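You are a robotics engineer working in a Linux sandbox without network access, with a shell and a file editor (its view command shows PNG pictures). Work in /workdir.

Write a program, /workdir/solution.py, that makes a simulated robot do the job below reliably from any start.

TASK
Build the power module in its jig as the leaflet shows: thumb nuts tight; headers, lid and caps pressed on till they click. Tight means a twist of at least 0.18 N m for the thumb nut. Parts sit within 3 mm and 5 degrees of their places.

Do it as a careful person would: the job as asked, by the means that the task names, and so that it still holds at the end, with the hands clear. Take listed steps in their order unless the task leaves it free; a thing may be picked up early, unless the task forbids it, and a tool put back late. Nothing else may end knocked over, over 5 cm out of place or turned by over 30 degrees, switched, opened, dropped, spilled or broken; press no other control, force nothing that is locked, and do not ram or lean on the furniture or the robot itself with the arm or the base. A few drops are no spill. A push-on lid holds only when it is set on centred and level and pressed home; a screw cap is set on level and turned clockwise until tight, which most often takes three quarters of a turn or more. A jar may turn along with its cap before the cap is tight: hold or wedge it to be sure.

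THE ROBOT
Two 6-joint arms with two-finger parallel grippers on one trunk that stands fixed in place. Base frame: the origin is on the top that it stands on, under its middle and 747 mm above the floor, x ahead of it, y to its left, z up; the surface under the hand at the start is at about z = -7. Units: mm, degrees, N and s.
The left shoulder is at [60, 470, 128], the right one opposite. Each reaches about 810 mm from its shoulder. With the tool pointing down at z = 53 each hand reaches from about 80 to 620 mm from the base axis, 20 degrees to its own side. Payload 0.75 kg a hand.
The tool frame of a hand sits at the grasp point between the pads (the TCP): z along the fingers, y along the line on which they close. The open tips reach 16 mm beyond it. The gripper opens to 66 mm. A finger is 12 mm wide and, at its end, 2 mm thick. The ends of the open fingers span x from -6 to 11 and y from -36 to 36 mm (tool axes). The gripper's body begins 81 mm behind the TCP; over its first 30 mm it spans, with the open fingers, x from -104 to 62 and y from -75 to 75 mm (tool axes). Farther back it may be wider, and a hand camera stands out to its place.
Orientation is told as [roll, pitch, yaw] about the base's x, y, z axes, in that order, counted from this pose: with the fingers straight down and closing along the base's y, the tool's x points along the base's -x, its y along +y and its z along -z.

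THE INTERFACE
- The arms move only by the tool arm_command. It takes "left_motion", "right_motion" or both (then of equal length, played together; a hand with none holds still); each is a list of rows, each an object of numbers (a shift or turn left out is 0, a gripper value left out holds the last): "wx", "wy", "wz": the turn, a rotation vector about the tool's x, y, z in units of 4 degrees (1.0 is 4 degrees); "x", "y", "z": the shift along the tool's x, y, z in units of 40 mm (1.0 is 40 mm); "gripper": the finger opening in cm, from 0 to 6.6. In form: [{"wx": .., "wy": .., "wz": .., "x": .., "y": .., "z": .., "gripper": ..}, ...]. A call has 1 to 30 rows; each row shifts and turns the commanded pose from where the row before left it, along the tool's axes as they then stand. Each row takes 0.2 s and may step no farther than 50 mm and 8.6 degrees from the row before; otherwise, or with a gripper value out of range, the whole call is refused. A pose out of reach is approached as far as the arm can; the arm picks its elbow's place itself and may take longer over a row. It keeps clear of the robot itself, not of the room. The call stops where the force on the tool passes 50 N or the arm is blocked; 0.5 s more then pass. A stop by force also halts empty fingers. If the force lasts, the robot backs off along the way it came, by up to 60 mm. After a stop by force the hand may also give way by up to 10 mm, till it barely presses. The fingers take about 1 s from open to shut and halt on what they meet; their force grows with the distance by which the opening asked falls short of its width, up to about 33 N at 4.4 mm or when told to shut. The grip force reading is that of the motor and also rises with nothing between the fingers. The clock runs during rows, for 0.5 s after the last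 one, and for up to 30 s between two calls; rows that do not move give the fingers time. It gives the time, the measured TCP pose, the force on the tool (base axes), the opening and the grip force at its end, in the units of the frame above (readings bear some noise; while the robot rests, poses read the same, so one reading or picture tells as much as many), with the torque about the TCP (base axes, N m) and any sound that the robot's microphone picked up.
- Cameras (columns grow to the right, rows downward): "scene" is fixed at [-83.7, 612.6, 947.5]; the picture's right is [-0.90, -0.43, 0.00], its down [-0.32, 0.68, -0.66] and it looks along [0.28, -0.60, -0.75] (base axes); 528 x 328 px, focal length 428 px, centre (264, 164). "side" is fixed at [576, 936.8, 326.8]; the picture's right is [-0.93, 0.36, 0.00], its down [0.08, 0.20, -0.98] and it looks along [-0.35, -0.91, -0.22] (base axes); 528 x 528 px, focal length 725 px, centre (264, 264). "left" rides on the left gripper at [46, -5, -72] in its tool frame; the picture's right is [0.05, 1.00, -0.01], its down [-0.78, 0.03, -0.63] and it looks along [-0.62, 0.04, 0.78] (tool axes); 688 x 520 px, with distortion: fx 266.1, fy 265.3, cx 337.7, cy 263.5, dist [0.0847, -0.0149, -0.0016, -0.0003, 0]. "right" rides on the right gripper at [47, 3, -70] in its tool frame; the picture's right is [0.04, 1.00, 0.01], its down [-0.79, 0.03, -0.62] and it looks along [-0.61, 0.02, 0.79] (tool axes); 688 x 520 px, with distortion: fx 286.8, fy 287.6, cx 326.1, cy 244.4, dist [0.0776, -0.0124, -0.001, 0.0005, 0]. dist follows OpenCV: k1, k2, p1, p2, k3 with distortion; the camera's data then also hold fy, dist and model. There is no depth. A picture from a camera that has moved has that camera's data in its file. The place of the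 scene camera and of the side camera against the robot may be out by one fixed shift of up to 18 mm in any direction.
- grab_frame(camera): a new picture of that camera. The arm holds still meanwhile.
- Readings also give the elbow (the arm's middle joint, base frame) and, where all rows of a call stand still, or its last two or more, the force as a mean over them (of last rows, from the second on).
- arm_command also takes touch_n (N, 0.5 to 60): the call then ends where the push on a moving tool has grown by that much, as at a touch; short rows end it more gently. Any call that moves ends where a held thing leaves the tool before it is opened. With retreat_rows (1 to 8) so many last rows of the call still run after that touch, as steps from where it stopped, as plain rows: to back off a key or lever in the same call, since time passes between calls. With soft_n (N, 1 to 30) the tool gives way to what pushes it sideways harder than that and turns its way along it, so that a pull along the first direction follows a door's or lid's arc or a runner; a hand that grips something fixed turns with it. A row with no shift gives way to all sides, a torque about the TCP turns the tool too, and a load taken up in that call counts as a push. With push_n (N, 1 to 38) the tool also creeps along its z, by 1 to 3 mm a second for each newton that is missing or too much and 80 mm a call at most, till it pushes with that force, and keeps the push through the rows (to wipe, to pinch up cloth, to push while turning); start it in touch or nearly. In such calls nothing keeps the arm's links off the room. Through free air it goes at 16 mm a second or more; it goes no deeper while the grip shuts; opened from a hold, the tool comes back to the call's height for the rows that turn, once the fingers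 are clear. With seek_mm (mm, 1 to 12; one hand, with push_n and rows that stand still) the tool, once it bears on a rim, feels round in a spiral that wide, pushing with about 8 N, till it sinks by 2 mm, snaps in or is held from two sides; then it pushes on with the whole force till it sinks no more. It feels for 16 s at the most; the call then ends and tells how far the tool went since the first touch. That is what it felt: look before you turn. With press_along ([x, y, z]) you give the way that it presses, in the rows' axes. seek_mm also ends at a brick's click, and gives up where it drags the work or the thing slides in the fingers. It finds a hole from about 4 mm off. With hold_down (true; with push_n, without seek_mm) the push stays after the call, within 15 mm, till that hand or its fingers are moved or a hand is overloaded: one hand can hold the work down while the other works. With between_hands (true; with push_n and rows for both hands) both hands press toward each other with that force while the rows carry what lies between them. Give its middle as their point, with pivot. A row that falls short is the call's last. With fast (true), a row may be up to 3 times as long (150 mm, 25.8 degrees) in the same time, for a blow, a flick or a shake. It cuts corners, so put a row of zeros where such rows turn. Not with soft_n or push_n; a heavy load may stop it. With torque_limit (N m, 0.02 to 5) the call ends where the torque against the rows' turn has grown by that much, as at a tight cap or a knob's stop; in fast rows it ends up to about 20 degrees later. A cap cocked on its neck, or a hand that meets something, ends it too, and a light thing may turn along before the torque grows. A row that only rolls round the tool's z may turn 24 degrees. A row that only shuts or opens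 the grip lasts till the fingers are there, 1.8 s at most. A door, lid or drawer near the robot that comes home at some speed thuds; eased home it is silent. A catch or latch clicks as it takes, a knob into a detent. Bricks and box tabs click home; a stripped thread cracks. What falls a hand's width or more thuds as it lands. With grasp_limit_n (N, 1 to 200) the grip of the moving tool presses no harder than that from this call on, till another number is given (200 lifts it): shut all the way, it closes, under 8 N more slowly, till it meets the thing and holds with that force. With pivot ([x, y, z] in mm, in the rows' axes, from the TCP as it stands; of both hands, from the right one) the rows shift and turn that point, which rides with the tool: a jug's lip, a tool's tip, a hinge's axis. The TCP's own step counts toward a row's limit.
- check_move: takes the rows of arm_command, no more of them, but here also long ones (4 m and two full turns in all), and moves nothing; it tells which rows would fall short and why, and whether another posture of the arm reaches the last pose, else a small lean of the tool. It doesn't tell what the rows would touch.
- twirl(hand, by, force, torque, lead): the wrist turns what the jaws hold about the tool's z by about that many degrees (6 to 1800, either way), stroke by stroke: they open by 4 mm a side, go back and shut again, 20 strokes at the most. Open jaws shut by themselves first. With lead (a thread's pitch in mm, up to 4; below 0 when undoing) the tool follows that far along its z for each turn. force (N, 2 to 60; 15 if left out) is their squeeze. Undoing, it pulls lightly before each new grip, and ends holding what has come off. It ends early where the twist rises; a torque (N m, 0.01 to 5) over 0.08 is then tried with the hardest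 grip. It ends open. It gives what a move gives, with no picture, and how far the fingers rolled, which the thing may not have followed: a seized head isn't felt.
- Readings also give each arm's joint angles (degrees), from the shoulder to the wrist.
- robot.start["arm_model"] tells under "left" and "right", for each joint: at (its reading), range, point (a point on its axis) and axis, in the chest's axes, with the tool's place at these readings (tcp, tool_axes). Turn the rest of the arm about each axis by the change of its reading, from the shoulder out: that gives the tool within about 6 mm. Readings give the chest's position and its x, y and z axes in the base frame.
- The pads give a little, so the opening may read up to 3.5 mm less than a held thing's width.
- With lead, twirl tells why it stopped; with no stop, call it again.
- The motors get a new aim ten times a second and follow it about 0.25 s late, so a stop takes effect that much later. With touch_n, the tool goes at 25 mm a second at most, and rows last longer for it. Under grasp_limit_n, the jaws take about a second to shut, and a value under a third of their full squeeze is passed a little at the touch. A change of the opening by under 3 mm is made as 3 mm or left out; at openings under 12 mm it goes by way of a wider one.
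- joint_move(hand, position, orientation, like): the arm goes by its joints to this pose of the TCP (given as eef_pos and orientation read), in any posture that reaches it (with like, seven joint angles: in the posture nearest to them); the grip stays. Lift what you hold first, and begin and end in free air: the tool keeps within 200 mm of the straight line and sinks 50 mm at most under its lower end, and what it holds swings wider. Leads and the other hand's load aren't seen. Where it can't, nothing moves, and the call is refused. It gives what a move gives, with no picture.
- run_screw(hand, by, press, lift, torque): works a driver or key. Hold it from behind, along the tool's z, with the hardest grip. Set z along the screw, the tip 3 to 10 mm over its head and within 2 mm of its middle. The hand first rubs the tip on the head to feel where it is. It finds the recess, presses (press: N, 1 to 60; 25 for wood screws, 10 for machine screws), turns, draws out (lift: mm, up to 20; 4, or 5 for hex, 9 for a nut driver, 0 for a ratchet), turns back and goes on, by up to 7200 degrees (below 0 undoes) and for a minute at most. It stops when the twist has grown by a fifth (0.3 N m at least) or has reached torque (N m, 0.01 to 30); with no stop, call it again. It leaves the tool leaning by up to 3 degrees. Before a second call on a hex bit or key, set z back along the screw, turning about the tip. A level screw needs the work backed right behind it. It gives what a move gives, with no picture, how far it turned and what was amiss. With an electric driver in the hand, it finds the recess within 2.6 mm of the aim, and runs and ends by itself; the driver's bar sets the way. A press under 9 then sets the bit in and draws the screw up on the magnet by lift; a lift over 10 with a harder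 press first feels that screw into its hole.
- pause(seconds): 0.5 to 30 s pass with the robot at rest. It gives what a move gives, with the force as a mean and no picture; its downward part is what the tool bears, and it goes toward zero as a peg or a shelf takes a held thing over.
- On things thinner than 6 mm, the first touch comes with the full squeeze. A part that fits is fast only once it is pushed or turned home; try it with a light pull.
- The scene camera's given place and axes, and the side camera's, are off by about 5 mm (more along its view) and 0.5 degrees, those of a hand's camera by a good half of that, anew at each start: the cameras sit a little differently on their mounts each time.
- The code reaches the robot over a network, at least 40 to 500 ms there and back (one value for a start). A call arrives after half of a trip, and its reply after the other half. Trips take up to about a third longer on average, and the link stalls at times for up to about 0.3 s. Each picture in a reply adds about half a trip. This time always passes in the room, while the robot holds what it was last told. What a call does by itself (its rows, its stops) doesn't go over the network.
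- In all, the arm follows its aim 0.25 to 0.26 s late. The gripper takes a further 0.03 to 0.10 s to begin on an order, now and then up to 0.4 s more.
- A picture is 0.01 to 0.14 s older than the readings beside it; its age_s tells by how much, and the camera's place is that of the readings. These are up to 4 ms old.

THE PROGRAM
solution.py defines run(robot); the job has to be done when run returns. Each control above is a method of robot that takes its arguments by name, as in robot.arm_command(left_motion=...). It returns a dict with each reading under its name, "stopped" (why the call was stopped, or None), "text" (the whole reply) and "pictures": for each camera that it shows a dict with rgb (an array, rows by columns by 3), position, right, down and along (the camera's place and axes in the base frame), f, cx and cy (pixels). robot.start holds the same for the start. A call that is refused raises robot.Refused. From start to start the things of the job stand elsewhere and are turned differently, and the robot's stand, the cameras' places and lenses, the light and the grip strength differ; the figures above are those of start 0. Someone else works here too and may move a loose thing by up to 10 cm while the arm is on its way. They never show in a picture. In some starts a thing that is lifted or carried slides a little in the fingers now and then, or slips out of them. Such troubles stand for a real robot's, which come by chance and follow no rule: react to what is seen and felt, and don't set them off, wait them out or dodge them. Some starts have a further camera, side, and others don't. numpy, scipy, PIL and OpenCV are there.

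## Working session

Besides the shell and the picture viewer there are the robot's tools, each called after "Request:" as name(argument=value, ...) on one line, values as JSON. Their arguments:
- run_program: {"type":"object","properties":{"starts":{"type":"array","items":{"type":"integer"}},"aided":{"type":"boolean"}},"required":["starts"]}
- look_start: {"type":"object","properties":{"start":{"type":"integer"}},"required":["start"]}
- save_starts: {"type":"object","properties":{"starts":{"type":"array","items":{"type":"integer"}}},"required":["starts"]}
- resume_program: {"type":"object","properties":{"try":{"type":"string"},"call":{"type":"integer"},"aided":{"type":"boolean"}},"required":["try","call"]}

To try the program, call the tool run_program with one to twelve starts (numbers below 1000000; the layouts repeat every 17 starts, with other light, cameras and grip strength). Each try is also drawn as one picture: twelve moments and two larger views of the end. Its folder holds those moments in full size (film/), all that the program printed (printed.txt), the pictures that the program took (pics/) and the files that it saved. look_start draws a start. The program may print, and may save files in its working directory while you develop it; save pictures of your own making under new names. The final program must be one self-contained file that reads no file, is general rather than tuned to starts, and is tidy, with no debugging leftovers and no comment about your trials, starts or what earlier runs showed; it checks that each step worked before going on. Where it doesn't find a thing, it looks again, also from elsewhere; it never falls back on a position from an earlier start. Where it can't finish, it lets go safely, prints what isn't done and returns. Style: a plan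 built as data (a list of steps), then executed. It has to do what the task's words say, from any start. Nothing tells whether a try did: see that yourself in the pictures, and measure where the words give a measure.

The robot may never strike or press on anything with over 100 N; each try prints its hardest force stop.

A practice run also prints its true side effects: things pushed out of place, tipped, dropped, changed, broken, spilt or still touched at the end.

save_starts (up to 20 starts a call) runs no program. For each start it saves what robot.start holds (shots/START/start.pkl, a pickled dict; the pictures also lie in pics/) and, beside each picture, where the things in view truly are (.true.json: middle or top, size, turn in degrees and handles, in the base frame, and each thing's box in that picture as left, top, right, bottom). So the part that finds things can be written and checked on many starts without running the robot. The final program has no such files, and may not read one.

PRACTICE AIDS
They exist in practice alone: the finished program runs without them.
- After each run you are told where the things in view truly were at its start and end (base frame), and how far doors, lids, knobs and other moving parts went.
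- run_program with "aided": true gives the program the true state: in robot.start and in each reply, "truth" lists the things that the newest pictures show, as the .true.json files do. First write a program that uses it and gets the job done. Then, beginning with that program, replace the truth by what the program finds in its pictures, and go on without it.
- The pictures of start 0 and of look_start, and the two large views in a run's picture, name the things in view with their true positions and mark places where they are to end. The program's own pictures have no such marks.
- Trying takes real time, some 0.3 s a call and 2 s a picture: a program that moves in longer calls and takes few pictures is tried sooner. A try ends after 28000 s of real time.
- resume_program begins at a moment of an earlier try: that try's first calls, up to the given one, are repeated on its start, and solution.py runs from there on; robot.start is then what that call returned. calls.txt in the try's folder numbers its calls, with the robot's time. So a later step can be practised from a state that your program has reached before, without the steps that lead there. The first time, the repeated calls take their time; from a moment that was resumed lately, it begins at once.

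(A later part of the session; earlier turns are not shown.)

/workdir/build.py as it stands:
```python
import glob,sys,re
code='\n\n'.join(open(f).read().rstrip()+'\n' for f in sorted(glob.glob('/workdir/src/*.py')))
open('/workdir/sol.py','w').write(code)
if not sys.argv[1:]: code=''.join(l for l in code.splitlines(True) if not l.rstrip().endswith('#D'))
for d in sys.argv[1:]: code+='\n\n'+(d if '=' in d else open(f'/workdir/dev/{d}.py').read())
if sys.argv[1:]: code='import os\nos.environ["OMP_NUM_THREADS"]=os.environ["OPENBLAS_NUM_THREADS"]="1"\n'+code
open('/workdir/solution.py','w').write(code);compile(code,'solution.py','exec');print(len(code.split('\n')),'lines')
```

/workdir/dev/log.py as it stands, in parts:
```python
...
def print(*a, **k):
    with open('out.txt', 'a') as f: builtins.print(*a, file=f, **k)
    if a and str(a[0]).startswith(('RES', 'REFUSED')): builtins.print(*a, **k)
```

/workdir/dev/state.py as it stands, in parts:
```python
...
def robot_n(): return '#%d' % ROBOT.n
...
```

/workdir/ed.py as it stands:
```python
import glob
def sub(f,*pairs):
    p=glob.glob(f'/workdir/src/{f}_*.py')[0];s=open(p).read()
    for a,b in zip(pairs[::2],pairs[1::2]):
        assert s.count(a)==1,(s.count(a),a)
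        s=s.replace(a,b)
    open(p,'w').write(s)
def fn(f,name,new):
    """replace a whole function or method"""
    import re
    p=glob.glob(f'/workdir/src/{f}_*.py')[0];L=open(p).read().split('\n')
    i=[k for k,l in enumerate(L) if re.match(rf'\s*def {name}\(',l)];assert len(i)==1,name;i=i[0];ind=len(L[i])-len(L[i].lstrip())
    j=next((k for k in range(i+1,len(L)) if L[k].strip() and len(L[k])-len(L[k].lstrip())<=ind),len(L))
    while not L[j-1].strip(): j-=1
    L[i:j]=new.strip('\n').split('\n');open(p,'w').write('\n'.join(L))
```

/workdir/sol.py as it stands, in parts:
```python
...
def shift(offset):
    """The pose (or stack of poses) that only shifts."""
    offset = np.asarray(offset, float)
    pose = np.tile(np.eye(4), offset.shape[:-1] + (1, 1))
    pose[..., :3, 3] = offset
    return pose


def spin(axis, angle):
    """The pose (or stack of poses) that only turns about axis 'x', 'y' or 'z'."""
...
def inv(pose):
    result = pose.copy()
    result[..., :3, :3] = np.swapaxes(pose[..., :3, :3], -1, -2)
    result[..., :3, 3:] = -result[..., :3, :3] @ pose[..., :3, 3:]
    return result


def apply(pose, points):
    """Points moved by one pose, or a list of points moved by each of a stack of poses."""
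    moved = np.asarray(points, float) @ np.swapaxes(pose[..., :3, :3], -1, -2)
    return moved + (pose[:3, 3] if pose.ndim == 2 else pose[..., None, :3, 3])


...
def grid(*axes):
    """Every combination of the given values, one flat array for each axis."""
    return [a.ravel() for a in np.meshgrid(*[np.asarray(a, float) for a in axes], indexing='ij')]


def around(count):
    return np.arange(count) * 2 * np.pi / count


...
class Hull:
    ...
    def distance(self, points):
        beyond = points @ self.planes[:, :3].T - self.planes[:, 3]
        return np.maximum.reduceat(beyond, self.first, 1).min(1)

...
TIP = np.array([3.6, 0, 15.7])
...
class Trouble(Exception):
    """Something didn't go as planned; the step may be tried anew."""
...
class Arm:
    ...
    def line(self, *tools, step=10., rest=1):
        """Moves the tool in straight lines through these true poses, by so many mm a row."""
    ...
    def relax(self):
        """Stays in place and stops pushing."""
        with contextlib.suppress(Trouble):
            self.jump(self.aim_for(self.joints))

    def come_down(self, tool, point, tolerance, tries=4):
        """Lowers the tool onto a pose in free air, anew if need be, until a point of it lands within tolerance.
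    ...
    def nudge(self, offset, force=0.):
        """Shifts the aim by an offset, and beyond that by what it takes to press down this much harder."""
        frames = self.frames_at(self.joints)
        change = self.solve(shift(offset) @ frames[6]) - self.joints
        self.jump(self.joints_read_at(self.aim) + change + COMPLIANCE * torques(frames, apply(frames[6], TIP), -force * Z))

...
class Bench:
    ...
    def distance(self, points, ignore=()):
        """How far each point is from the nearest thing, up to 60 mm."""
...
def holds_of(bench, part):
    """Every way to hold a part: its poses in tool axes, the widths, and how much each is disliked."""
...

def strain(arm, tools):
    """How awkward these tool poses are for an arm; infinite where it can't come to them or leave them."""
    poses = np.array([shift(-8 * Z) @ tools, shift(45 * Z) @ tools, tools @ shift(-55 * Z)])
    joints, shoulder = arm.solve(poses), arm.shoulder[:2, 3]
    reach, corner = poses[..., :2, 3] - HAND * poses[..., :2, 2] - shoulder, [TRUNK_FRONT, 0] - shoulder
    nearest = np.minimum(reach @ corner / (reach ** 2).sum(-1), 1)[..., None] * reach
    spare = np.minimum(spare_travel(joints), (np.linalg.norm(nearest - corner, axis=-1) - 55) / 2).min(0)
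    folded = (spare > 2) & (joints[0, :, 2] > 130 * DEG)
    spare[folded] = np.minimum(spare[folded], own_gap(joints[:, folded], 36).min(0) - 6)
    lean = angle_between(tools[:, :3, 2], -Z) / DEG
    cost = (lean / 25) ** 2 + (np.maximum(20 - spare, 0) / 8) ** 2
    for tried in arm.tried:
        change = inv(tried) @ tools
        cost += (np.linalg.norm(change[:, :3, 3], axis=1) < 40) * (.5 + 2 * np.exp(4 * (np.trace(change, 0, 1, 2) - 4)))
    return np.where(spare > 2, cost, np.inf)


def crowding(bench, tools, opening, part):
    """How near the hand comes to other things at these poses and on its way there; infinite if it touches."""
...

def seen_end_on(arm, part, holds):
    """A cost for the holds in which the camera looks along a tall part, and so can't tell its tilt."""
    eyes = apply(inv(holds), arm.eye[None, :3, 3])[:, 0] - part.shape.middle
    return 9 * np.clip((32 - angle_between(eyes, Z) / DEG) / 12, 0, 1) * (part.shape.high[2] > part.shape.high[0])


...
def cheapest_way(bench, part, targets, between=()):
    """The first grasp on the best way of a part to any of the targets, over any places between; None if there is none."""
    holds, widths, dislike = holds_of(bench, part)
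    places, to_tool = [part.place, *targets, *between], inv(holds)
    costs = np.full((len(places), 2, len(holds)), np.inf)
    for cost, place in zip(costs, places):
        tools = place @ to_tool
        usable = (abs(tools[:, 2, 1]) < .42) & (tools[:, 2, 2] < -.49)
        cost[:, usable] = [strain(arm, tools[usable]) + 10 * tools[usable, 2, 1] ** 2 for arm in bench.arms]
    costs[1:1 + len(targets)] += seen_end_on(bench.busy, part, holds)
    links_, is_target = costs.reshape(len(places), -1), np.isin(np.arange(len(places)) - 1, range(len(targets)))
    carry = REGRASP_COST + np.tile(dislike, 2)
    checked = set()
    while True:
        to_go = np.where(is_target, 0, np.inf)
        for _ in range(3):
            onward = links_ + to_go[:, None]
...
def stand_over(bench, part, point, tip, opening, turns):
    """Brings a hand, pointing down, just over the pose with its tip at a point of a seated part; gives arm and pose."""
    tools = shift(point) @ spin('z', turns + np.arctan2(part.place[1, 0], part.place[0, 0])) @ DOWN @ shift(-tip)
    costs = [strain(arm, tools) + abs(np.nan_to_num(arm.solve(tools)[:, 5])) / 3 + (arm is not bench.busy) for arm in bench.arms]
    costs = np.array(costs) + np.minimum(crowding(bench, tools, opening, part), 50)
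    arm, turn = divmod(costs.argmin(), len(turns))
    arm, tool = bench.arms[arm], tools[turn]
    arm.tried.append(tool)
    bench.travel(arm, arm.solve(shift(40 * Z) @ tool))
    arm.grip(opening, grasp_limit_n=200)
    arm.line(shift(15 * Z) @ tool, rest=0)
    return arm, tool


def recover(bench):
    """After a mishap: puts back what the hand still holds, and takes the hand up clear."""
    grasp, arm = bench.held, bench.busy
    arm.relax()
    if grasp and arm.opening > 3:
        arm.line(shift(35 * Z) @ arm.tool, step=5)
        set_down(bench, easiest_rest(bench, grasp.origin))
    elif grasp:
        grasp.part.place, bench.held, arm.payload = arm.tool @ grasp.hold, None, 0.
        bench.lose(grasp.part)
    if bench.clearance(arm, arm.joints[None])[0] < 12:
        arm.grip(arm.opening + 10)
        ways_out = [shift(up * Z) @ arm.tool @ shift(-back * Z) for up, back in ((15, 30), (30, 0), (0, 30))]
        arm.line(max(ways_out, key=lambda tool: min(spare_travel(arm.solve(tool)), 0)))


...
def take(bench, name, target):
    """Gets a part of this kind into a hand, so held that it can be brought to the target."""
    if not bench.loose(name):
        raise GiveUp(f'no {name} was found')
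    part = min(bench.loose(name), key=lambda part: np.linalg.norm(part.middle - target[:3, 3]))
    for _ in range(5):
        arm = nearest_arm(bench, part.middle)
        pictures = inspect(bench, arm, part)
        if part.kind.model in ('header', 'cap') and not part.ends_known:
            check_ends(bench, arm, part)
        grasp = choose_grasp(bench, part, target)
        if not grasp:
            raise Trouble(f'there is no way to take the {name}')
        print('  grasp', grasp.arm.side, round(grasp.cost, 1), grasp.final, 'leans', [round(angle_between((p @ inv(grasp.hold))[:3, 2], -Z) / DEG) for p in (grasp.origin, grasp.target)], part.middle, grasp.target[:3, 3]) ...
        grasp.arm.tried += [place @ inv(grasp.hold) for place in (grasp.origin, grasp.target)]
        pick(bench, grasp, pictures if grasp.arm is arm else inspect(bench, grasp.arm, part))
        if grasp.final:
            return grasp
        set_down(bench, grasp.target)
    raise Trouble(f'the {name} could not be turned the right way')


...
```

View /workdir/runs/027_start58/film.png

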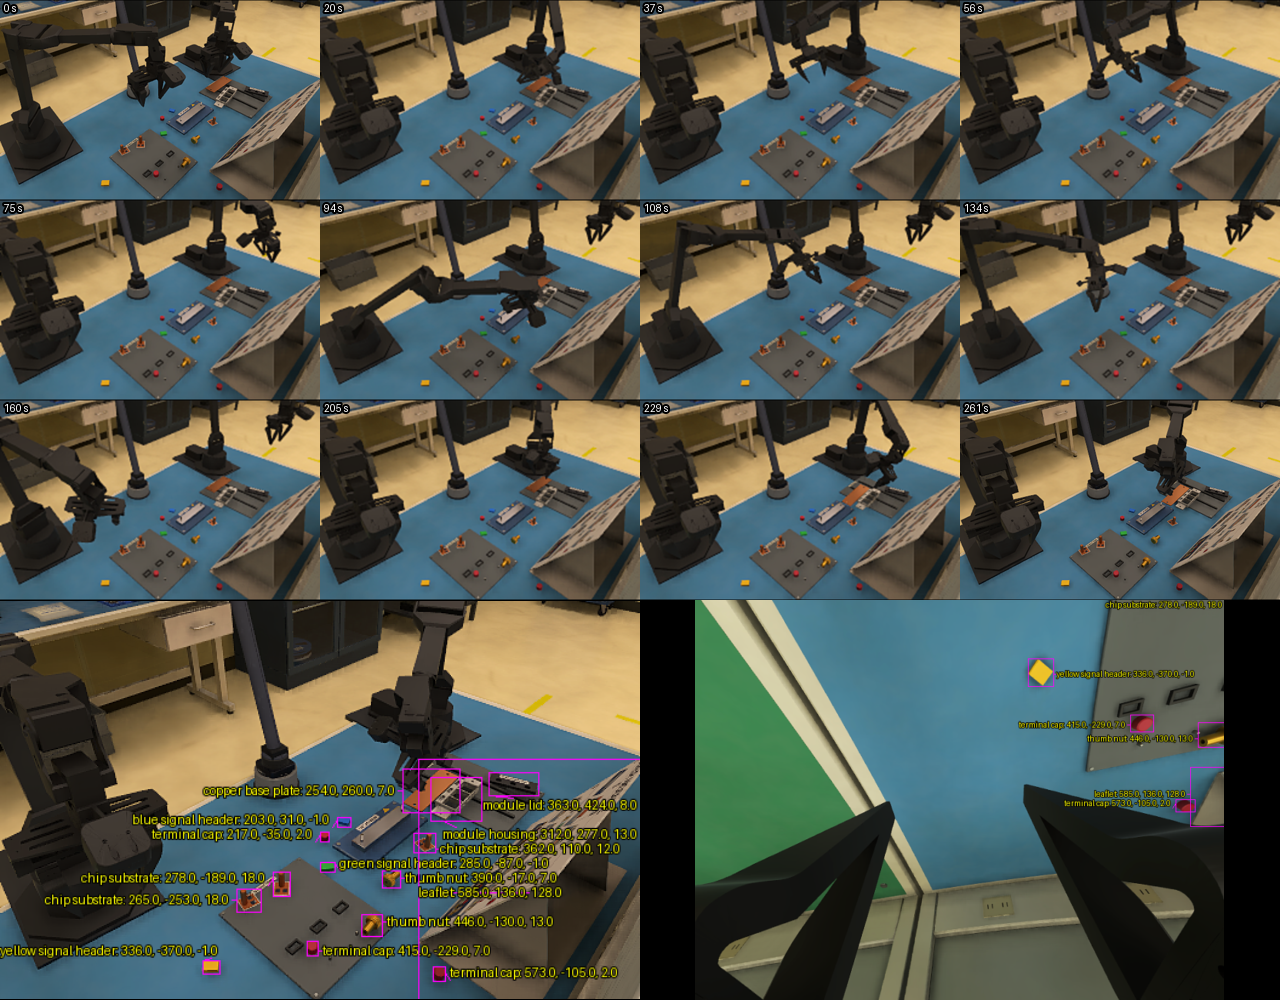

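View /workdir/runs/027_start58/pics/169_left.png

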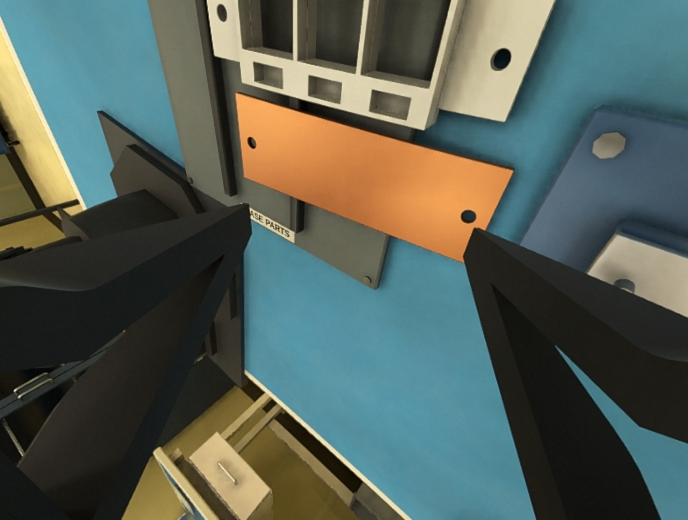

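```bash
cd /workdir && cat src/20_hand.py src/60_world.py; cat dev/main.py dev/state.py
```

```text
# ---------------------------------------------------------------- the hand's shape

# Sections of a finger in tool axes: z, least and greatest x, inner and outer y beyond half the opening.
FINGER = np.array([[15.7, -1.2, 8.5, .2, 1.9], [0, -7.5, 11.8, 1.4, 8.7], [-20, -15.5, 16.2, 3, 17.7],
                   [-40, -23.2, 22.5, 4.5, 25.5], [-50, -25, 28, 5.8, 26.7], [-72, -21, 21, 7, 30]])
TIP = np.array([3.6, 0, 15.7])


def finger_corners(depths, opening, grow=0.):
    """Corners of both fingers' sections at the given tool z: [finger, section, corner, xyz]."""
    z, x0, x1, y0, y1 = [np.interp(depths, FINGER[::-1, 0], column[::-1]) for column in FINGER.T]
    corners = np.stack([np.c_[x, y + opening / 2, z + grow]
                        for x in (x0 - grow, x1 + grow) for y in (y0 - grow, y1 + grow)], 1)
    return np.stack([corners, corners * [1, -1, 1]])


def hand_balls(opening):
    """Balls (x, y, z, radius) in tool axes that cover the fingers, the hand and the wrist."""
    corners = finger_corners([15.7, 12, 8, 4, 0, -6, -13, -21, -30, -40, -50, -62], opening)
    fingers = np.concatenate([corners, (corners[:, :, :2] + corners[:, :, 2:]) / 2], 2).reshape(-1, 3)
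    rail = [(x, y, -85, 19) for x in (-11, 11) for y in range(-64, 65, 16)]
    camera = [(52, y, -80, 14) for y in (-5, 5)]
    bracket = [(x, y, z, 19) for x, z in ((-97, -111), (-78, -121), (-55, -124), (-30, -105)) for y in (-11, 11)]
    wrist = [(0, 0, z, 42) for z in (-130, -165, -200)]
    return np.vstack([np.c_[fingers, np.clip(-fingers[:, 2] / 15, 0, 4)], rail, camera, bracket, wrist])


def coarse_hand_balls(opening):
    balls = hand_balls(opening)
    return balls[(balls[:, 3] > 4) | np.isin(balls[:, 2], (15.7, -13, -50))]
# ---------------------------------------------------------------- the bench, and moving about on it

class Bench:
    """What is known of the things on the bench, and both arms' ways between them."""

    PARKED = np.array([0, -14, 100, 0, 90, 0]) * DEG

    def __init__(self, robot):
        self.arms = [Arm(robot, side) for side in ('left', 'right')]
        self.top, self.scale = -5., .96
        self.fixtures = {arm.side + ' arm': Thing('arm base', model('arm base'), arm.shoulder @ spin('z', -arm.sign * 90 * DEG))
                         for arm in self.arms}
        self.fixtures['trunk'] = Thing('trunk', model('trunk'), np.eye(4))
        self.shapes, self.parts, self.lost = {}, [], []
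        self.busy = self.arms[0]    # the arm that has worked last; the other one is parked
        self.held = None            # the grasp, while a hand holds a part
        self.unknown_height = 55.   # how high things may stand that haven't been seen yet

    def missing(self, score=0.):
        """The kinds of which not every part is known with at least this score."""
        return [name for name, kind in KINDS.items()
                if sum(part.name == name and part.score >= score for part in self.parts) < kind.count]

    def add(self, part):
        """Takes in a part that was found; of two in one place, or one too many, the worst fit goes."""
        self.parts.append(part)
        for rivals, room in ((lambda other: np.linalg.norm(other.middle - part.middle) < 10, 1),
                             (lambda other: other.name == part.name, part.kind.count)):
            for other in sorted(filter(rivals, self.parts), key=lambda other: -other.score - other.seated)[room:]:
                self.parts.remove(other)

    def lose(self, part):
        """Forgets a part that isn't where it was thought to be."""
        self.parts.remove(part)
        self.lost.append(part)

    def loose(self, name):
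        return [part for part in self.parts if part.name == name and not part.seated]

    def neighbours(self, part, reach=90):
        return [other for other in self.parts
                if other is not part and other.shape.distance(apply(inv(other.place), part.middle[None]))[0] < reach]

    def distance(self, points, ignore=()):
        """How far each point is from the nearest thing, up to 60 mm."""
        flat = points.reshape(-1, 3)
        nearest = np.minimum(flat[:, 2] - self.top - self.unknown_height, 80)
        for thing in [*self.fixtures.values(), *self.parts]:
            if thing not in ignore and not (self.held and thing is self.held.part):
                skin = apply(thing.place, thing.shape.skin)
                near = np.flatnonzero(flat[:, 2] < skin[:, 2].max() + 60)
                near = near[((flat[near] > skin.min(0) - 70) & (flat[near] < skin.max(0) + 70)).all(1)]
                nearest[near] = np.minimum(nearest[near], thing.shape.distance(apply(inv(thing.place), flat[near])))
        return nearest.reshape(points.shape[:-1])

    def floor(self, point, reach):
        """The height of what is fixed in place under a point, or within reach of it."""
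        x, y, z = grid(np.linspace(-reach, reach, 11), np.linspace(-reach, reach, 3), np.arange(1, 60))
        column = np.c_[x + point[0], y + point[1], z + self.top]
        firm = [self.fixtures[name] for name in LANDMARKS] + [part for part in self.parts if part.seated]
        inside = np.any([thing.shape.distance(apply(inv(thing.place), column)) < 0 for thing in firm], 0)
        return column[inside, 2].max(initial=self.top)

    def clearance(self, arm, joints):
        """For each of a stack of postures, the least gap that the arm and its load leave to anything."""
        balls = coarse_hand_balls(arm.opening)
        if self.held:
            skin = apply(self.held.hold, self.held.part.shape.skin)
            balls = np.vstack([balls, at_height(skin[::1 + len(skin) // 60], 0)])
        frames = arm.frames_at(np.nan_to_num(joints))
        forearm = apply(frames[2], np.outer([120, 180, 240], Z))
        return np.min([(self.distance(apply(frames[6], balls[:, :3])) - balls[:, 3]).min(-1),
                       self.distance(forearm).min(-1) - 36, own_gap(joints, arm.opening)], 0)

    def route(self, arm, start, goal):
        """Joint angles along a way to the goal that bends upward and inward round what is in between."""
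        if spare_travel(goal) < -5:
            raise Trouble(f'a pose is out of the {arm.side} arm\'s reach')
        count = int((abs(goal - start) / DEG / [4, 4, 5, 12, 10, 15]).max()) + 2
        direct = np.linspace(start, goal, count)
        rise, pull = grid([0, -50, -25, 12, 25, 45, 70, 100, 140, 190], [0, 35, 80, 140])
        wrists = links(direct)[4][:, None, :3, 3]
        wrists = wrists + rise[:, None] * Z - pull[:, None] * unit(wrists * [1, 1, 0])
        options = np.repeat(direct[:, None], len(rise), 1)
        options[..., :3] = joints_for(shift(wrists + HAND * Z))[..., :3]
        gaps = self.clearance(arm, options)
        gaps[spare_travel(options) < min(0, spare_travel(direct).min()) - .1] = -99
        from_start, to_goal = np.arange(count), np.arange(count)[::-1]
        wanted = np.minimum(28, np.minimum(gaps[0, 0] + 14 * from_start, gaps[-1, 0] + 14 * to_goal))
        wanted = np.maximum(wanted, 16 if count > 2 else 0)
        cost = 30 * np.maximum(wanted[:, None] - gaps, 0) ** 2 + (12 if self.held else 2) * rise + pull
        jump = (rise[:, None] - rise) ** 2 + (pull[:, None] - pull) ** 2
        total, came_from = jump[0] + cost[0], []
        for row in cost[1:]:
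            came_from.append((total[:, None] + jump).argmin(0))
            total = (total[:, None] + jump).min(0) + row
        chosen = [(total + jump[0]).argmin()]
        for earlier in came_from[::-1]:
            chosen.insert(0, earlier[chosen[0]])
        if (gaps[range(count), chosen] < np.minimum(np.minimum(wanted - 12, 6), gaps[0, 0] - 1 + 5 * from_start)).any():
            raise Trouble(f'the {arm.side} arm has no free way')
        return np.vstack([start, options[range(count), chosen], goal])

    def travel(self, arm, goal):
        """Takes the arm to these joint angles; the other arm first makes room."""
        if goal is not self.PARKED:
            self.park(*[other for other in self.arms if other is not arm])
            self.busy = arm
        try:
            knots = self.route(arm, arm.joints, goal)
        except Trouble:
            knots = np.vstack([self.route(arm, arm.joints, self.PARKED), self.route(arm, self.PARKED, goal)])
        tools = arm.tool_at(knots)
        steps = np.array([untwist(step) for step in inv(tools[:-1]) @ tools[1:]])
        rows = np.maximum(np.linalg.norm(steps[:, :3], axis=1) / (32 if self.held else 40),
                          np.linalg.norm(steps[:, 3:], axis=1) / (7.6 * DEG))
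        along = np.r_[0, np.cumsum(rows + 1e-6)]
        ease = min(.4, along[-1] / 2)
        times = np.r_[np.linspace(ease, along[-1] - ease, int(np.ceil(along[-1] - 2 * ease)) + 1), along[-1]]
        arm.follow(np.array([np.interp(times, along, joint) for joint in knots.T]).T)

    def park(self, *arms):
        for arm in arms:
            if abs(arm.joints - self.PARKED).max() > 5 * DEG:
                self.travel(arm, self.PARKED)

    def viewpoints(self, arm, target, distances, slants, bearings, gap=18):
        """Postures from which the hand camera has the target in the free part of its picture."""
        distance, slant, bearing, roll = grid(distances, slants, bearings, around(12))
        gaze = (shift(target) @ spin('z', bearing) @ spin('y', slant * DEG) @ shift(np.outer(distance, Z))
                @ DOWN @ spin('z', roll))
        joints = arm.solve(gaze @ spin('y', 20 * DEG) @ shift(-arm.eye[:3, 3]))
        joints = joints[spare_travel(joints) > 2]
        return joints[self.clearance(arm, joints) > gap] if len(joints) else joints
def run(robot):
    global ROBOT
    start = int(os.getcwd().split('start')[-1].split('_')[0])
    k = 0
    try:
        if robot.start['clock'] > 5:
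            bench, headers, *k = resume(robot, {start: FROM[start][:2]}); k = FROM[start][2] if len(FROM[start]) > 2 else k[0]
            bench.shapes = {name: model(kind.model, bench.scale) for name, kind in KINDS.items()}
            for p in bench.parts: p.shape = bench.shapes[p.name]
            if 'patch' in DEV:
                for a in bench.arms: a.note(robot.start); a.relax()
                exec(DEV['patch'], globals(), dict(bench=bench, step=make_plan(headers)[k]))
        else:
            robot = ROBOT = Logged(robot)
            bench = Bench(robot)
            headers = [s.name for s in persevere(bench, 'get ready', get_ready) if 'header' in s.name][::2]
            print('RES', ''.join(h[0] for h in headers), 'missing', bench.missing(GOOD_FIT), 'scale %.3f' % bench.scale)
        plan = make_plan(headers)
        for k in range(k, min(len(plan), DEV.get('until', 99))):
            step = plan[k]; DEV['step'] = step.name
            if step.name.split()[-1] in DEV.get('skip', ()): continue
            save_state(bench, headers, k); print('==', k, step, step.seat)
            persevere(bench, step, step.action, step)
        save_state(bench, headers, k + 1)
        withdraw(bench)
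        print('RES done', robot_n(), ROBOT.clock, 'cpu', round(time.process_time()))
    except GiveUp as e: print('RES gave up at', k, e)
    except Exception: print('RES crash', traceback.format_exc()[-900:])
DEV = {}
U6 = np.array([1, 1, 1, DEG, DEG, DEG])
def robot_n(): return '#%d' % ROBOT.n
def _state(self): return {k: v for k, v in self.__dict__.items() if k != 'robot'}
def draw(p, items, k=2, camera=None, others=()):
    im = cv2.resize(p.rgb[..., ::-1], None, fx=k, fy=k, interpolation=cv2.INTER_CUBIC)
    return im
def snap(tag, p, shape, place, camera=None, size=260, others=()):
    u = visible_edges(View(p, p.camera if camera is None else camera), shape, place, others)[1]
    with open('fits.pkl', 'ab') as f: pickle.dump((tag, getattr(p, 'n', 0), p.arm.side, place, p.camera if camera is None else camera, DEV.get('step')), f)
    if not len(u): return
    c = (u.min(0) + u.max(0)) / 2; r = np.ptp(u, axis=0).max() * .6 + 25; k = size / 2 / r
    M = np.array([[-k, 0, size / 2 + k * c[0]], [0, -k, size / 2 + k * c[1]]])
    im = cv2.warpAffine(np.ascontiguousarray(p.rgb[..., ::-1]), M, (size, size), flags=cv2.INTER_CUBIC)
    for q in u @ M[:, :2].T + M[:, 2]: cv2.circle(im, tuple(np.rint(q * 16).astype(int)), 9, (255, 0, 255), -1, cv2.LINE_AA, 4)
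    cv2.putText(im, '%d %s' % (ROBOT.n, tag), (3, 14), 0, .5, (0, 255, 255))
    os.makedirs('snaps', exist_ok=True); cv2.imwrite('snaps/%04d_%d_%s.jpg' % (ROBOT.n, len(os.listdir('snaps')), tag), im, [1, 92])
class _P(pickle.Pickler):
    def persistent_id(self, o):
        if o is ROBOT: return 'ROBOT'
        if isinstance(o, type) and globals().get(o.__name__) is o and o.__module__ == Arm.__module__: return o.__name__
class _U(pickle.Unpickler):
    def persistent_load(self, k): return globals()[k]
def save_state(*things):
    with open('state_%04d.pkl' % ROBOT.n, 'wb') as f: _P(f).dump(things)
    print('STATE', ROBOT.n, 'clock', ROBOT.clock, 'cpu', round(time.process_time()))
def load_state(path):
    ROBOT.n = int(path[-8:-4])
    return _U(open('/workdir/' + path, 'rb')).load()
def resume(robot, table):
    global ROBOT
    ROBOT = Logged(robot); start = int(os.getcwd().split('start')[-1].split('_')[0]); DEV['start'] = start
    d, n = table[start]
    return load_state('runs/%s_start%d/state_%04d.pkl' % (d, start, n))
def odd(r): return ' | '.join(l for l in r['text'].split('\n') if l and not l.startswith(('left', 'right', 'chest')))

_photo = Arm.photograph
def _ph(self):
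    p = DEV["picture"] = _photo(self); p.n = ROBOT.n
    return p
Arm.photograph = _ph
```

```bash
cd /workdir && for f in runs/*/out.txt; do grep -n -E "gripped|^ *#[0-9]+ .*held thing left" $f | grep -B1 "held thing left" | grep -v "^--" | sed -E 's/ +/ /g' | cut -c1-75 | paste - - | sed "s|^|${f:5:14} |"; done; cat dev/log.py; cat src/75_finding.py
```

```text
017_start5/out 21: gripped #712 40.0 of 40.8 21.9 [-0.65 -0.23 0.91 0.07 -0.01 -0.59]	22: #714 arm_command: stopped in row 9 (left hand): the held thing left the
019_start12/ou 108: gripped #271 25.0 of 26.1 32.7 [-0.42 -0.75 0.93 0.24 0.2 0.08]	109: #272 arm_command: stopped in row 6 (right hand): the held thing left t
019_start17/ou 167: gripped #453 23.9 of 25.2 31.3 [-0.13 0.21 0.45 -0.18 0.02 -0.2 ]	191: #539 joint_move: stopped (right hand): the held thing left the tool; t
022_start26/ou 159: gripped #481 24.0 of 25.2 31.7 [ 0.04 0.21 0.48 -0. -0.1 -0.19]	160: #482 arm_command: stopped in row 6 (right hand): the held thing left t
024_start23/ou 107: gripped #321 23.4 of 24.7 32.8 [-0.76 -0.07 0.34 0.23 0.06 -1.17]	108: #322 arm_command: stopped in row 5 (right hand): the held thing left t
024_start49/ou 358: gripped #824 39.8 of 41.1 22.8 [-0.49 -1.12 3.29 0.19 -0.19 -0.13]	359: #826 arm_command: stopped in row 5 (right hand): the held thing left t
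025_start1011/ 69: gripped #170 24.6 of 25.9 33.2 [-0.27 -0.02 0.14 0.08 0.19 0.02]	70: #172 arm_command: stopped in row 20 (right hand): the held thing left t
025_start1011/ 218: gripped #589 10.4 of 11.6 33.1 [-0.01 0.04 0.38 -0.36 -0.21 0.03]	219: #590 arm_command: stopped in row 5 (right hand): the held thing left t
025_start46/ou 90: gripped #201 24.8 of 26.1 33.0 [-0.5 0.15 -0.16 0. -0.1 0.03]	91: #203 arm_command: stopped in row 7 (right hand): the held thing left th
027_start58/ou 29: gripped #103 50.4 of 50.7 33.1 [ 0.23 -0.5 0.54 -0.15 0.3 -0.19]	30: #105 arm_command: stopped in row 6 (left hand): the held thing left the
027_start59/ou 28: gripped #101 52.4 of 52.8 33.1 [ 0.24 -0.78 0.86 0.11 0.41 -0.08]	38: #117 joint_move: stopped (left hand): the held thing left the tool; the
027_start77777 110: gripped #314 25.4 of 26.3 32.8 [ 0.66 0.6 2.47 -0.12 0.49 -0.19]	111: #316 arm_command: stopped in row 12 (right hand): the held thing left 
import pickle, time, sys, traceback
np.set_printoptions(precision=2, suppress=True, linewidth=220)
cv2.setNumThreads(1)
class Logged:
    """Passes calls on to the robot and records them (pictures without pixels; the harness saves those)."""
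    def __init__(self, robot):
        self.robot, self.start, self.Refused, self.n = robot, robot.start, robot.Refused, 0
        self.f = open('calls.pkl', 'wb'); self.dump('start', {}, robot.start); self.clock = 0
    def dump(self, name, kw, r):
        r = {**r, 'pictures': {c: {k: v for k, v in p.items() if k != 'rgb'} for c, p in r.get('pictures', {}).items()}}
        pickle.dump((name, kw, r), self.f); self.f.flush()
    def __getattr__(self, name):
        def call(**kw):
            self.n += 1
            try: r = getattr(self.robot, name)(**kw)
            except self.Refused as e:
                print('REFUSED', name, e); self.dump(name, kw, {'refused': str(e)}); raise
            self.dump(name, kw, r); self.clock = r.get('clock', self.clock)
            odd = [l for l in r.get('text', '').split('\n') if l and not l.startswith(('left_', 'right_', 'clock', 'chest', 'left joints', 'right joints'))]
            if odd and name != 'grab_frame': print('   #%d %s:' % (self.n, name), ' | '.join(odd))
            return r
        return call
import builtins
def print(*a, **k):
    with open('out.txt', 'a') as f: builtins.print(*a, file=f, **k)
    if a and str(a[0]).startswith(('RES', 'REFUSED')): builtins.print(*a, **k)
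# ---------------------------------------------------------------- finding the parts

Spot = namedtuple('Spot', 'picture colour pixel at radius area hue rank')
WEAK_FIT, GOOD_FIT, SURE_FIT = .45, .52, .65


def hidden_by(things, points, eye, grow=0.):
    return np.any([np.zeros(len(points), bool)] + [thing.hides(points, eye, grow) for thing in things], 0)


def spots(bench, picture, colour):
    """The patches of a colour that lie on the bench; those seen best have the lowest rank."""
    eye, tall = picture.camera[:3, 3], [thing for name, thing in bench.fixtures.items() if name not in LANDMARKS]
    _, labels, stats, middles = cv2.connectedComponentsWithStats(picture.mask(colour))
    for k in np.flatnonzero(stats[1:, 4] > 40) + 1:
        at, beside, below = picture.on_level(middles[k] + [[0, 0], [1, 0], [0, 1]], bench.top + 10)
        area = stats[k, 4] * abs(np.cross(beside - at, below - at) @ unit(eye - at))
        slant, distance = angle_between(eye - at, Z), np.linalg.norm(eye - at)
        on_bench = -120 < at[0] < 700 and abs(at[1]) < 640 and not hidden_by(tall, at[None], eye)[0]
        if on_bench and area > 60 and slant < 62 * DEG and distance < 480:
            patch = np.uint8(labels == k)
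            cut = (cv2.dilate(patch, None) & picture.blind).any()
            hue = hue_of(np.array(cv2.mean(picture.rgb, patch)[:3]) / picture.arm.grey)
            yield Spot(picture, colour, middles[k], at, stats[k, 2:4].max() / 2, area, hue, distance * (1 + slant ** 2 + 2 * cut))


def colour_match(view, part, others):
    """How much more the part's colour shows within its outline than just round it, from -1 to 1."""
    size, eye = np.linalg.norm(part.shape.high - part.shape.low) + 10, view.camera[:3, 3]
    facing = shift(part.middle) @ turn_onto(Z, eye - part.middle)
    points = sheet(facing, size, size, size / 28).reshape(-1, 3)
    pixels = view.picture.project(apply(inv(view.camera), points))
    points = points + size * unit(points - eye)
    free = ~view.picture.is_blind(pixels) & ~hidden_by(others, points, eye, 1)
    column, row = np.rint(pixels[free]).astype(int).T
    coloured = view.picture.mask(part.kind.colour)[row, column]
    core, body, halo = [part.hides(points[free], eye, grow) for grow in (-.5, 1.5, 5)]
    return coloured[core].sum() / (core.sum() + 1) - coloured[halo & ~body].sum() / ((halo & ~body).sum() + 1)


def views_of(bench, part, pictures, most=4):
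    """The few pictures that show a part best, from directions that differ."""
    middle, skin, ranks, chosen = part.middle, apply(part.place, part.shape.skin), {}, []
    for picture in pictures:
        eye, local = picture.camera[:3, 3], apply(inv(picture.camera), skin)
        unseen = (picture.is_blind(picture.project(local)) | (local[:, 2] < 20)).mean()
        slant, distance = angle_between(eye - middle, Z), np.linalg.norm(eye - middle)
        if unseen < .5 and distance < 480 and slant < 70 * DEG and not hidden_by(bench.fixtures.values(), middle[None] + 4 * Z, eye)[0]:
            ranks[picture] = distance * (1 + slant ** 2 / 3 + 3 * unseen), eye - middle
    while ranks and len(chosen) < most:
        best = min(ranks, key=lambda picture: ranks[picture][0])
        chosen.append(View(best, best.camera, .4))
        ranks = {picture: entry for picture, entry in ranks.items() if angle_between(entry[1], ranks[best][1]) > 12 * DEG}
    return chosen


def measure(bench, part, views, spread=(5, 5, 5, 10, 10, 12), radii=(5, 4, 3, 2, 2), slide=0):
    """Fits a loose part to the views, and rates the fit by edges and colour together."""
    others = bench.neighbours(part)
    found = fit(part.shape, part.place, views, spread, radii, others, slide)
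    if part.kind.colour == 'white' or found.score < .4:
        return found._replace(score=found.score ** 1.5)
    match = np.median([colour_match(view, Part(part.name, part.shape, found.place), others) for view in views])
    return found._replace(score=found.score * np.clip(.4 + .7 * match, 0, 1))


def resting_places(bench, name, spot):
    """The places where a part of this kind could rest so as to look like the spot."""
    kind, shape = KINDS[name], bench.shapes[name]
    coloured = np.multiply(LID_LABEL, bench.scale) if name == 'lid' else shape.middle
    under, beside = bench.floor(spot.at, 0), bench.floor(spot.at, shape.high[0] / 2)
    for rest, floor in itertools.product(kind.rests, {under, beside, min(under, bench.top + 5)}):
        count = 24 if shape.high[0] < 30 else 72
        turns = spin('z', around(count)[:count // kind.symmetry if abs(rest[2, 2]) > .99 else count])
        height = -apply(rest, shape.skin - coloured)[:, 2].min()
        yield shift(spot.picture.on_level(spot.pixel, floor + height)[0]) @ turns @ rest @ shift(-coloured)


def identify(bench, spot, names, pictures):
    """The parts that might explain a spot, each fitted to the pictures."""
    view = View(spot.picture, spot.picture.camera)
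    for name in names:
        kind, shape = KINDS[name], bench.shapes[name]
        share = spot.area / np.sort(shape.high - shape.low)[1:].prod()
        least, most = (.07, .9) if kind.colour == 'white' else (.2, 2.6)
        if kind.colour == spot.colour and kind.hues[0] <= spot.hue <= kind.hues[1] and least < share < most:
            edge_field = spot.picture.edge_field(spot.pixel[None], 40 + 3 * spot.radius, 1 + spot.radius / 50)
            guesses = np.vstack(list(resting_places(bench, name, spot)))
            places = sweep(shape, guesses, view, edge_field, int(3 + spot.radius / 3), 3)
            for place in places + [place @ spin('z', np.pi) for place in places if name == 'housing']:
                first = fit(shape, place, [view], (5, 5, 1.5, 5, 5, 10), (5, 4, 3))
                part = Part(name, shape, first.place)
                views = views_of(bench, part, pictures) if first.score > .4 else []
                if len(views) > 1:
                    part.place, part.score = measure(bench, part, views, slide=7)[:2]
                    yield part


def discover(bench, pictures):
    """Adds to the bench the missing parts that these pictures show."""
    colours, tried = {KINDS[name].colour for name in bench.missing()}, []
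    seen = [spot for picture in pictures for colour in colours for spot in spots(bench, picture, colour)]
    for spot in sorted(seen, key=lambda spot: spot.rank):
        alike = [part for part in bench.parts if part.kind.colour == spot.colour and part.score >= SURE_FIT and not part.seated]
        if hidden_by(alike, spot.picture.on_level(spot.pixel, bench.top), spot.picture.camera[:3, 3], 2)[0] \
                or sum(old.colour == spot.colour and np.linalg.norm(old.at - spot.at) < 20 for old in tried) > 2:
            continue
        tried.append(spot)
        part = max(identify(bench, spot, bench.missing(SURE_FIT), pictures), key=lambda part: part.score, default=None)
        if part and part.score > .35: print('  spot', spot.colour, spot.at, part.name, round(part.score, 2))  #D
        if part and part.score > WEAK_FIT:
            bench.add(part)
```

```bash
cd /workdir && cat src/10_geometry.py
```

```text
"""Builds the power module in its jig, as the leaflet shows.

The hand cameras first calibrate both arms against the jig. Every part is then found by its
colour, measured by fitting the edges of its model, carried to its seat and checked there.
Lengths are in mm, forces in N; a "place" is a 4 x 4 pose in the base frame.
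"""
import contextlib
import itertools
import re
from collections import namedtuple
from dataclasses import dataclass

import cv2
import numpy as np

DEG = np.pi / 180
X, Y, Z = np.eye(3)


# ---------------------------------------------------------------- geometry

def unit(v):
    return v / (np.linalg.norm(v, axis=-1, keepdims=True) + 1e-12)


def shift(offset):
    """The pose (or stack of poses) that only shifts."""
    offset = np.asarray(offset, float)
    pose = np.tile(np.eye(4), offset.shape[:-1] + (1, 1))
    pose[..., :3, 3] = offset
    return pose


def spin(axis, angle):
    """The pose (or stack of poses) that only turns about axis 'x', 'y' or 'z'."""
    i, j = {'x': (1, 2), 'y': (2, 0), 'z': (0, 1)}[axis]
    pose = np.tile(np.eye(4), np.shape(angle) + (1, 1))
    pose[..., i, i] = pose[..., j, j] = np.cos(angle)
    pose[..., j, i], pose[..., i, j] = np.sin(angle), -np.sin(angle)
    return pose


def inv(pose):
    result = pose.copy()
    result[..., :3, :3] = np.swapaxes(pose[..., :3, :3], -1, -2)
    result[..., :3, 3:] = -result[..., :3, :3] @ pose[..., :3, 3:]
    return result


def apply(pose, points):
    """Points moved by one pose, or a list of points moved by each of a stack of poses."""
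    moved = np.asarray(points, float) @ np.swapaxes(pose[..., :3, :3], -1, -2)
    return moved + (pose[:3, 3] if pose.ndim == 2 else pose[..., None, :3, 3])


def twist(vector):
    """The pose for a shift and a rotation vector."""
    pose = shift(vector[:3])
    pose[:3, :3] = cv2.Rodrigues(np.asarray(vector[3:6], float))[0]
    return pose


def untwist(pose):
    turn = pose[:3, :3]
    sine = (turn - turn.T)[[2, 0, 1], [1, 2, 0]] / 2
    angle = np.arctan2(np.linalg.norm(sine), (np.trace(turn) - 1) / 2)
    return np.r_[pose[:3, 3], unit(sine) * angle if angle < 3 else cv2.Rodrigues(turn)[0].ravel()]


def adjoint(pose):
    """Carries a small twist from a pose's own axes to those of its parent."""
    turn = pose[:3, :3]
    return np.block([[turn, np.cross(pose[:3, 3], turn.T).T], [np.zeros((3, 3)), turn]])


def angle_between(a, b):
    return np.arccos(np.clip((unit(a) * unit(b)).sum(-1), -1, 1))


def turn_onto(a, b):
    """The shortest turn that takes direction a to direction b."""
    return twist(np.r_[0, 0, 0, unit(np.cross(a, b)) * angle_between(a, b)])


def grid(*axes):
    """Every combination of the given values, one flat array for each axis."""
    return [a.ravel() for a in np.meshgrid(*[np.asarray(a, float) for a in axes], indexing='ij')]


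def around(count):
    return np.arange(count) * 2 * np.pi / count


DOWN = spin('y', np.pi)


# ---------------------------------------------------------------- shapes

Disc = namedtuple('Disc', 'diameter x y', defaults=(0, 0))
Solid = namedtuple('Solid', 'outline foot top edges', defaults=('top foot side',))
Mark = namedtuple('Mark', 'outline height facing', defaults=(1,))


def box(length, width, x=0, y=0):
    return np.array([[-1, -1], [1, -1], [1, 1], [-1, 1]]) * [length / 2, width / 2] + [x, y]


def at_height(points, z):
    return np.c_[points, np.full(len(points), float(z))]


def trace(outline, step):
    """Points along a disc or an anticlockwise polygon, with their outward normals."""
    if isinstance(outline, Disc):
        angles = around(max(10, int(np.pi * outline.diameter / min(step, 2.5))))
        normals = np.c_[np.cos(angles), np.sin(angles)]
        return outline[1:] + outline.diameter / 2 * normals, normals
    points, normals = [], []
    for a, b in zip(outline, np.roll(outline, -1, 0)):
        count = max(3, int(np.linalg.norm(b - a) / step))
        points.append(a + np.outer((np.arange(count) + .75) / (count + .5), b - a))
        normals.append(np.tile(unit(b - a)[::-1] * [1, -1], (count, 1)))
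    return np.vstack(points), np.vstack(normals)


class Hull:
    """A union of convex bodies, each given by its planes (outward normal, distance)."""

    def __init__(self, bodies):
        self.planes = np.vstack(bodies)
        self.first = np.cumsum([0] + [len(body) for body in bodies[:-1]])

    def distance(self, points):
        beyond = points @ self.planes[:, :3].T - self.planes[:, 3]
        return np.maximum.reduceat(beyond, self.first, 1).min(1)

    def hides(self, points, eye, grow=-.15):
        """Whether the hull lies between each point and the eye."""
        beyond = points @ self.planes[:, :3].T - self.planes[:, 3] - grow
        slope = (eye - points) @ self.planes[:, :3].T
        slope[abs(slope) < 1e-9] = 1e-9
        enter = np.maximum.reduceat(np.where(slope < 0, -beyond / slope, 0), self.first, 1)
        leave = np.minimum.reduceat(np.where(slope > 0, -beyond / slope, 1), self.first, 1)
        return (np.maximum(enter, 0) < np.minimum(leave, 1)).any(1)


class Shape(Hull):
    """A model made of upright prisms and flat marks, with the edges that a camera sees."""

    def __init__(self, solids, marks=(), step=3, scale=1.):
        bodies, skin, edges, rounds = [], [], [np.zeros((0, 12))], [np.zeros((0, 5))]
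        for outline, foot, top, shown in solids:
            points, normals = trace(outline, step)
            out = at_height(normals, 0)
            for name, z, facing in (('top', top, Z), ('foot', foot, -Z)):
                skin.append(at_height(points[::4], z))
                if name in shown:
                    edges.append(np.c_[at_height(points, z), np.cross(Z, out), out, 0 * out + facing])
                if 'outline' in shown:
                    edges.append(np.c_[at_height(points, z), np.cross(Z, out), np.tile(-facing[2] * out + .08 * Z, 2)])
            count = int((top - foot) / step) if 'side' in shown else 0
            heights = foot + (top - foot) * (np.arange(count) + .75) / (count + .5)
            if isinstance(outline, Disc):
                rounds += [[[outline.x, outline.y, outline.diameter / 2, z, way]] for z in heights for way in (-1, 1)]
                walls = np.c_[np.cos(around(12)), np.sin(around(12))]
                reach = walls @ outline[1:] + .485 * outline.diameter
            else:
                walls = unit(np.roll(outline, -1, 0) - outline)[:, ::-1] * [1, -1]
                reach = (walls * outline).sum(1)
                out = at_height(walls, 0)
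                edges += [np.c_[at_height(outline, z), 0 * out + Z, out, np.roll(out, 1, 0)] for z in heights]
            bodies.append(np.vstack([np.c_[at_height(walls, 0), reach], [0, 0, 1, top], [0, 0, -1, -foot]]))
        for outline, z, facing in marks:
            points, normals = trace(outline, step)
            out = at_height(normals, 0)
            edges.append(np.c_[at_height(points, z), np.cross(Z, out), 0 * out + facing * Z, 0 * out + facing * Z])
        super().__init__(bodies)
        self.edges, self.rounds, self.skin = np.vstack(edges), np.vstack(rounds), np.vstack(skin) * scale
        self.planes[:, 3] *= scale
        self.edges[:, :3] *= scale
        self.rounds[:, :4] *= scale
        self.low, self.high = self.skin.min(0), self.skin.max(0)
        self.middle = (self.low + self.high) / 2

    def seen_from(self, eye):
        """The edge points that an eye sees, and the way that the edge runs at each."""
        points, along, face, other_face = np.split(self.edges, 4, 1)
        sight = unit(eye - points)
        facing = np.maximum((sight * face).sum(1), (sight * other_face).sum(1)) > .08
        x, y, radius, z, way = self.rounds.T
        bearing = np.arctan2(eye[1] - y, eye[0] - x)
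        bearing += way * np.arccos(radius / np.maximum(radius, np.hypot(eye[0] - x, eye[1] - y)))
        limbs = np.c_[x + radius * np.cos(bearing), y + radius * np.sin(bearing), z]
        points, along = np.vstack([points[facing], limbs]), np.vstack([along[facing], 0 * limbs + Z])
        seen = (abs((unit(eye - points) * along).sum(1)) < .97) & ~self.hides(points, eye)
        return points[seen], along[seen]


@dataclass(eq=False)
class Thing:
    name: str
    shape: Hull
    place: np.ndarray

    @property
    def middle(self):
        return apply(self.place, self.shape.middle)

    def hides(self, points, eye, grow):
        local = inv(self.place)
        return self.shape.hides(apply(local, points), apply(local, eye), grow)
```

```bash
cd /workdir && cat > /tmp/e1.py <<'EOF'
from ed import *
sub(80, '''def strain(arm, tools):''', '''def from_above(tools):
    """Whether in these poses the hand points downward enough, and its fingers close level enough."""
    return (tools[:, 2, 2] < -.49) & (abs(tools[:, 2, 1]) < .42)


def strain(arm, tools):''',
"        usable = (abs(tools[:, 2, 1]) < .42) & (tools[:, 2, 2] < -.49)\n", "        usable = from_above(tools)\n",
'''def seen_end_on(''', '''def count_holds(bench, part, place):
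    """In how many ways a part could be taken if it lay in this place."""
    holds, widths, _ = holds_of(bench, part)
    tools = place @ inv(holds)
    usable = from_above(tools) & np.isfinite([strain(arm, tools) for arm in bench.arms]).any(0)
    return sum(np.isfinite(crowding(bench, tools[usable & (widths == width)], width + 12, part)).sum() for width in set(widths))


def seen_end_on(''')
sub(85, '''def recover(bench):''', '''def drag_clear(bench, part):
    """Draws a part, with the fingertips on its top, to where they have more room beside it."""
    def promise(way):
        gaps = bench.distance(apply(shift(np.linspace(0, way, 7) + 2 * Z) @ part.place, part.shape.skin), [part])
        return gaps.min() >= min(gaps[0].min(), 0), count_holds(bench, part, shift(way) @ part.place), gaps.sum()

    way = max(30 * spin('z', around(16))[:, :3, 0], key=promise)
    points = part.middle + np.c_[tuple(grid(range(-16, 17, 2), range(-16, 17, 2), np.arange(-5, 25, .5)))]
    points = points[part.shape.distance(apply(inv(part.place), points)) < 0]
    top = points[points[:, 2] > points[:, 2].max() - 1].mean(0)
    arm, tool = stand_over(bench, part, top + 3 * Z, TIP, 0, around(12))
    arm.come_down(tool, TIP, 1.5, 2)
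    arm.nudge(-4 * Z, 8)
    for _ in range(6):
        arm.nudge(way / 5)
        print('    drag', robot_n(), way, apply(arm.tool, TIP) - top, arm.reply[arm.side + '_wrist_force'])  #D
    arm.relax()
    part.place = shift((apply(arm.tool, TIP) - top) * [1, 1, 0]) @ part.place
    arm.line(shift(30 * Z) @ arm.tool)


def recover(bench):''',
"at a point of a seated part;", "at a point of a part;")
sub(90, '''            raise Trouble(f'there is no way to take the {name}')''', '''            drag_clear(bench, part)
            raise Trouble(f'there was no way to take the {name} where it lay')''')
EOF
PYTHONPATH=. python3 /tmp/e1.py && grep -n "drag_clear\|from_above" src/*.py && ls runs/027_start58/state* && python3 build.py log state main "DEV.update(tries=6,until=2)" "FROM={58:('027',90)}"; sed -n 85,120p runs/027_start58/calls.txt
```

```text
src/80_grasping.py:53:def from_above(tools):
src/80_grasping.py:88:    usable = from_above(tools) & np.isfinite([strain(arm, tools) for arm in bench.arms]).any(0)
src/80_grasping.py:130:        usable = from_above(tools)
src/85_handling.py:193:def drag_clear(bench, part):
src/90_steps.py:51:            drag_clear(bench, part)
runs/027_start58/state_0089.pkl
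2197 lines
85 160.5 s grab_frame
86 162.8 s arm_command
87 163.0 s grab_frame
88 175.1 s arm_command
89 175.2 s grab_frame
90 194.6 s arm_command
91 196.9 s arm_command
92 197.0 s grab_frame
93 200.0 s arm_command
94 200.1 s grab_frame
95 203.6 s arm_command
96 203.8 s grab_frame
97 205.2 s arm_command
98 206.5 s arm_command
99 207.5 s joint_move
100 208.4 s joint_move
101 209.3 s joint_move
102 210.2 s joint_move
103 211.8 s arm_command
104 213.5 s arm_command
105 215.8 s arm_command
106 216.7 s joint_move
107 218.8 s arm_command
108 221.0 s arm_command
109 221.2 s grab_frame
110 223.4 s arm_command
111 223.5 s grab_frame
112 225.6 s arm_command
113 225.7 s grab_frame
114 228.7 s arm_command
115 228.8 s grab_frame
116 230.4 s joint_move
117 231.7 s arm_command
118 231.9 s grab_frame
119 235.0 s arm_command
120 235.2 s grab_frame
```

```bash
cd /workdir && python3 build.py log state main "DEV.update(tries=6,until=2)" "FROM={58:('027',89)}"
```

```text
2197 lines
```

Request:
resume_program(try="027_start58", call=89)

```text
start 58: the program ran to its end; ended at 339 s after 121 calls; force stops 0; side effects: none; picture: runs/028_start58/film.png
truly, at the start (base frame, mm): copper base plate middle [209.0, 337.0, 11.0], turned -85.0 degrees; module housing middle [296.0, 280.0, 14.0], turned -79.0 degrees; chip substrate middle [362.0, 110.0, 12.0], turned -98.0 degrees; chip substrate middle [278.0, -189.0, 18.0], turned 52.0 degrees; chip substrate middle [265.0, -253.0, 18.0], turned 174.0 degrees; thumb nut middle [446.0, -130.0, 13.0], turned -76.0 degrees; thumb nut middle [390.0, -17.0, 7.0], turned 94.0 degrees; blue signal header middle [203.0, 31.0, -1.0], turned 118.0 degrees; green signal header middle [285.0, -87.0, -1.0], turned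 149.0 degrees; yellow signal header middle [336.0, -370.0, -1.0], turned 142.0 degrees; module lid middle [363.0, 424.0, 8.0], turned -156.0 degrees; terminal cap middle [573.0, -105.0, 2.0], turned 162.0 degrees; terminal cap middle [217.0, -35.0, 2.0], turned -64.0 degrees; terminal cap middle [415.0, -229.0, 7.0], turned -178.0 degrees; leaflet middle [585.0, 136.0, 128.0], turned -84.0 degrees
truly, at the end (base frame, mm): copper base plate middle [282.0, 67.0, 20.0], turned -83.0 degrees; module housing middle [281.0, 67.0, 30.0], turned -83.0 degrees; chip substrate middle [362.0, 110.0, 12.0], turned -98.0 degrees; chip substrate middle [278.0, -189.0, 18.0], turned 52.0 degrees; chip substrate middle [265.0, -253.0, 18.0], turned 174.0 degrees; thumb nut middle [446.0, -130.0, 13.0], turned -76.0 degrees; thumb nut middle [390.0, -17.0, 7.0], turned 94.0 degrees; blue signal header middle [203.0, 31.0, -1.0], turned 118.0 degrees; green signal header middle [285.0, -87.0, -1.0], turned 149.0 degrees; yellow signal header middle [336.0, -370.0, -1.0], turned 142.0 degrees; module lid middle [363.0, 424.0, 8.0], turned -156.0 degrees; terminal cap middle [573.0, -105.0, 2.0], turned 162.0 degrees; terminal cap middle [217.0, -35.0, 2.0], turned -64.0 degrees; terminal cap middle [415.0, -229.0, 7.0], turned -178.0 degrees; leaflet middle [585.0, 136.0, 128.0], turned -84.0 degrees
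RES #105 set in the plate the left arm stopped: stopped in row 6 (left hand): the held thing left the tool; the comm
RES #129 set in the plate there was no way to take the plate where it lay
RES #167 set in the housing the housing is not where it was
RES done #210 338.9 cpu 4
```

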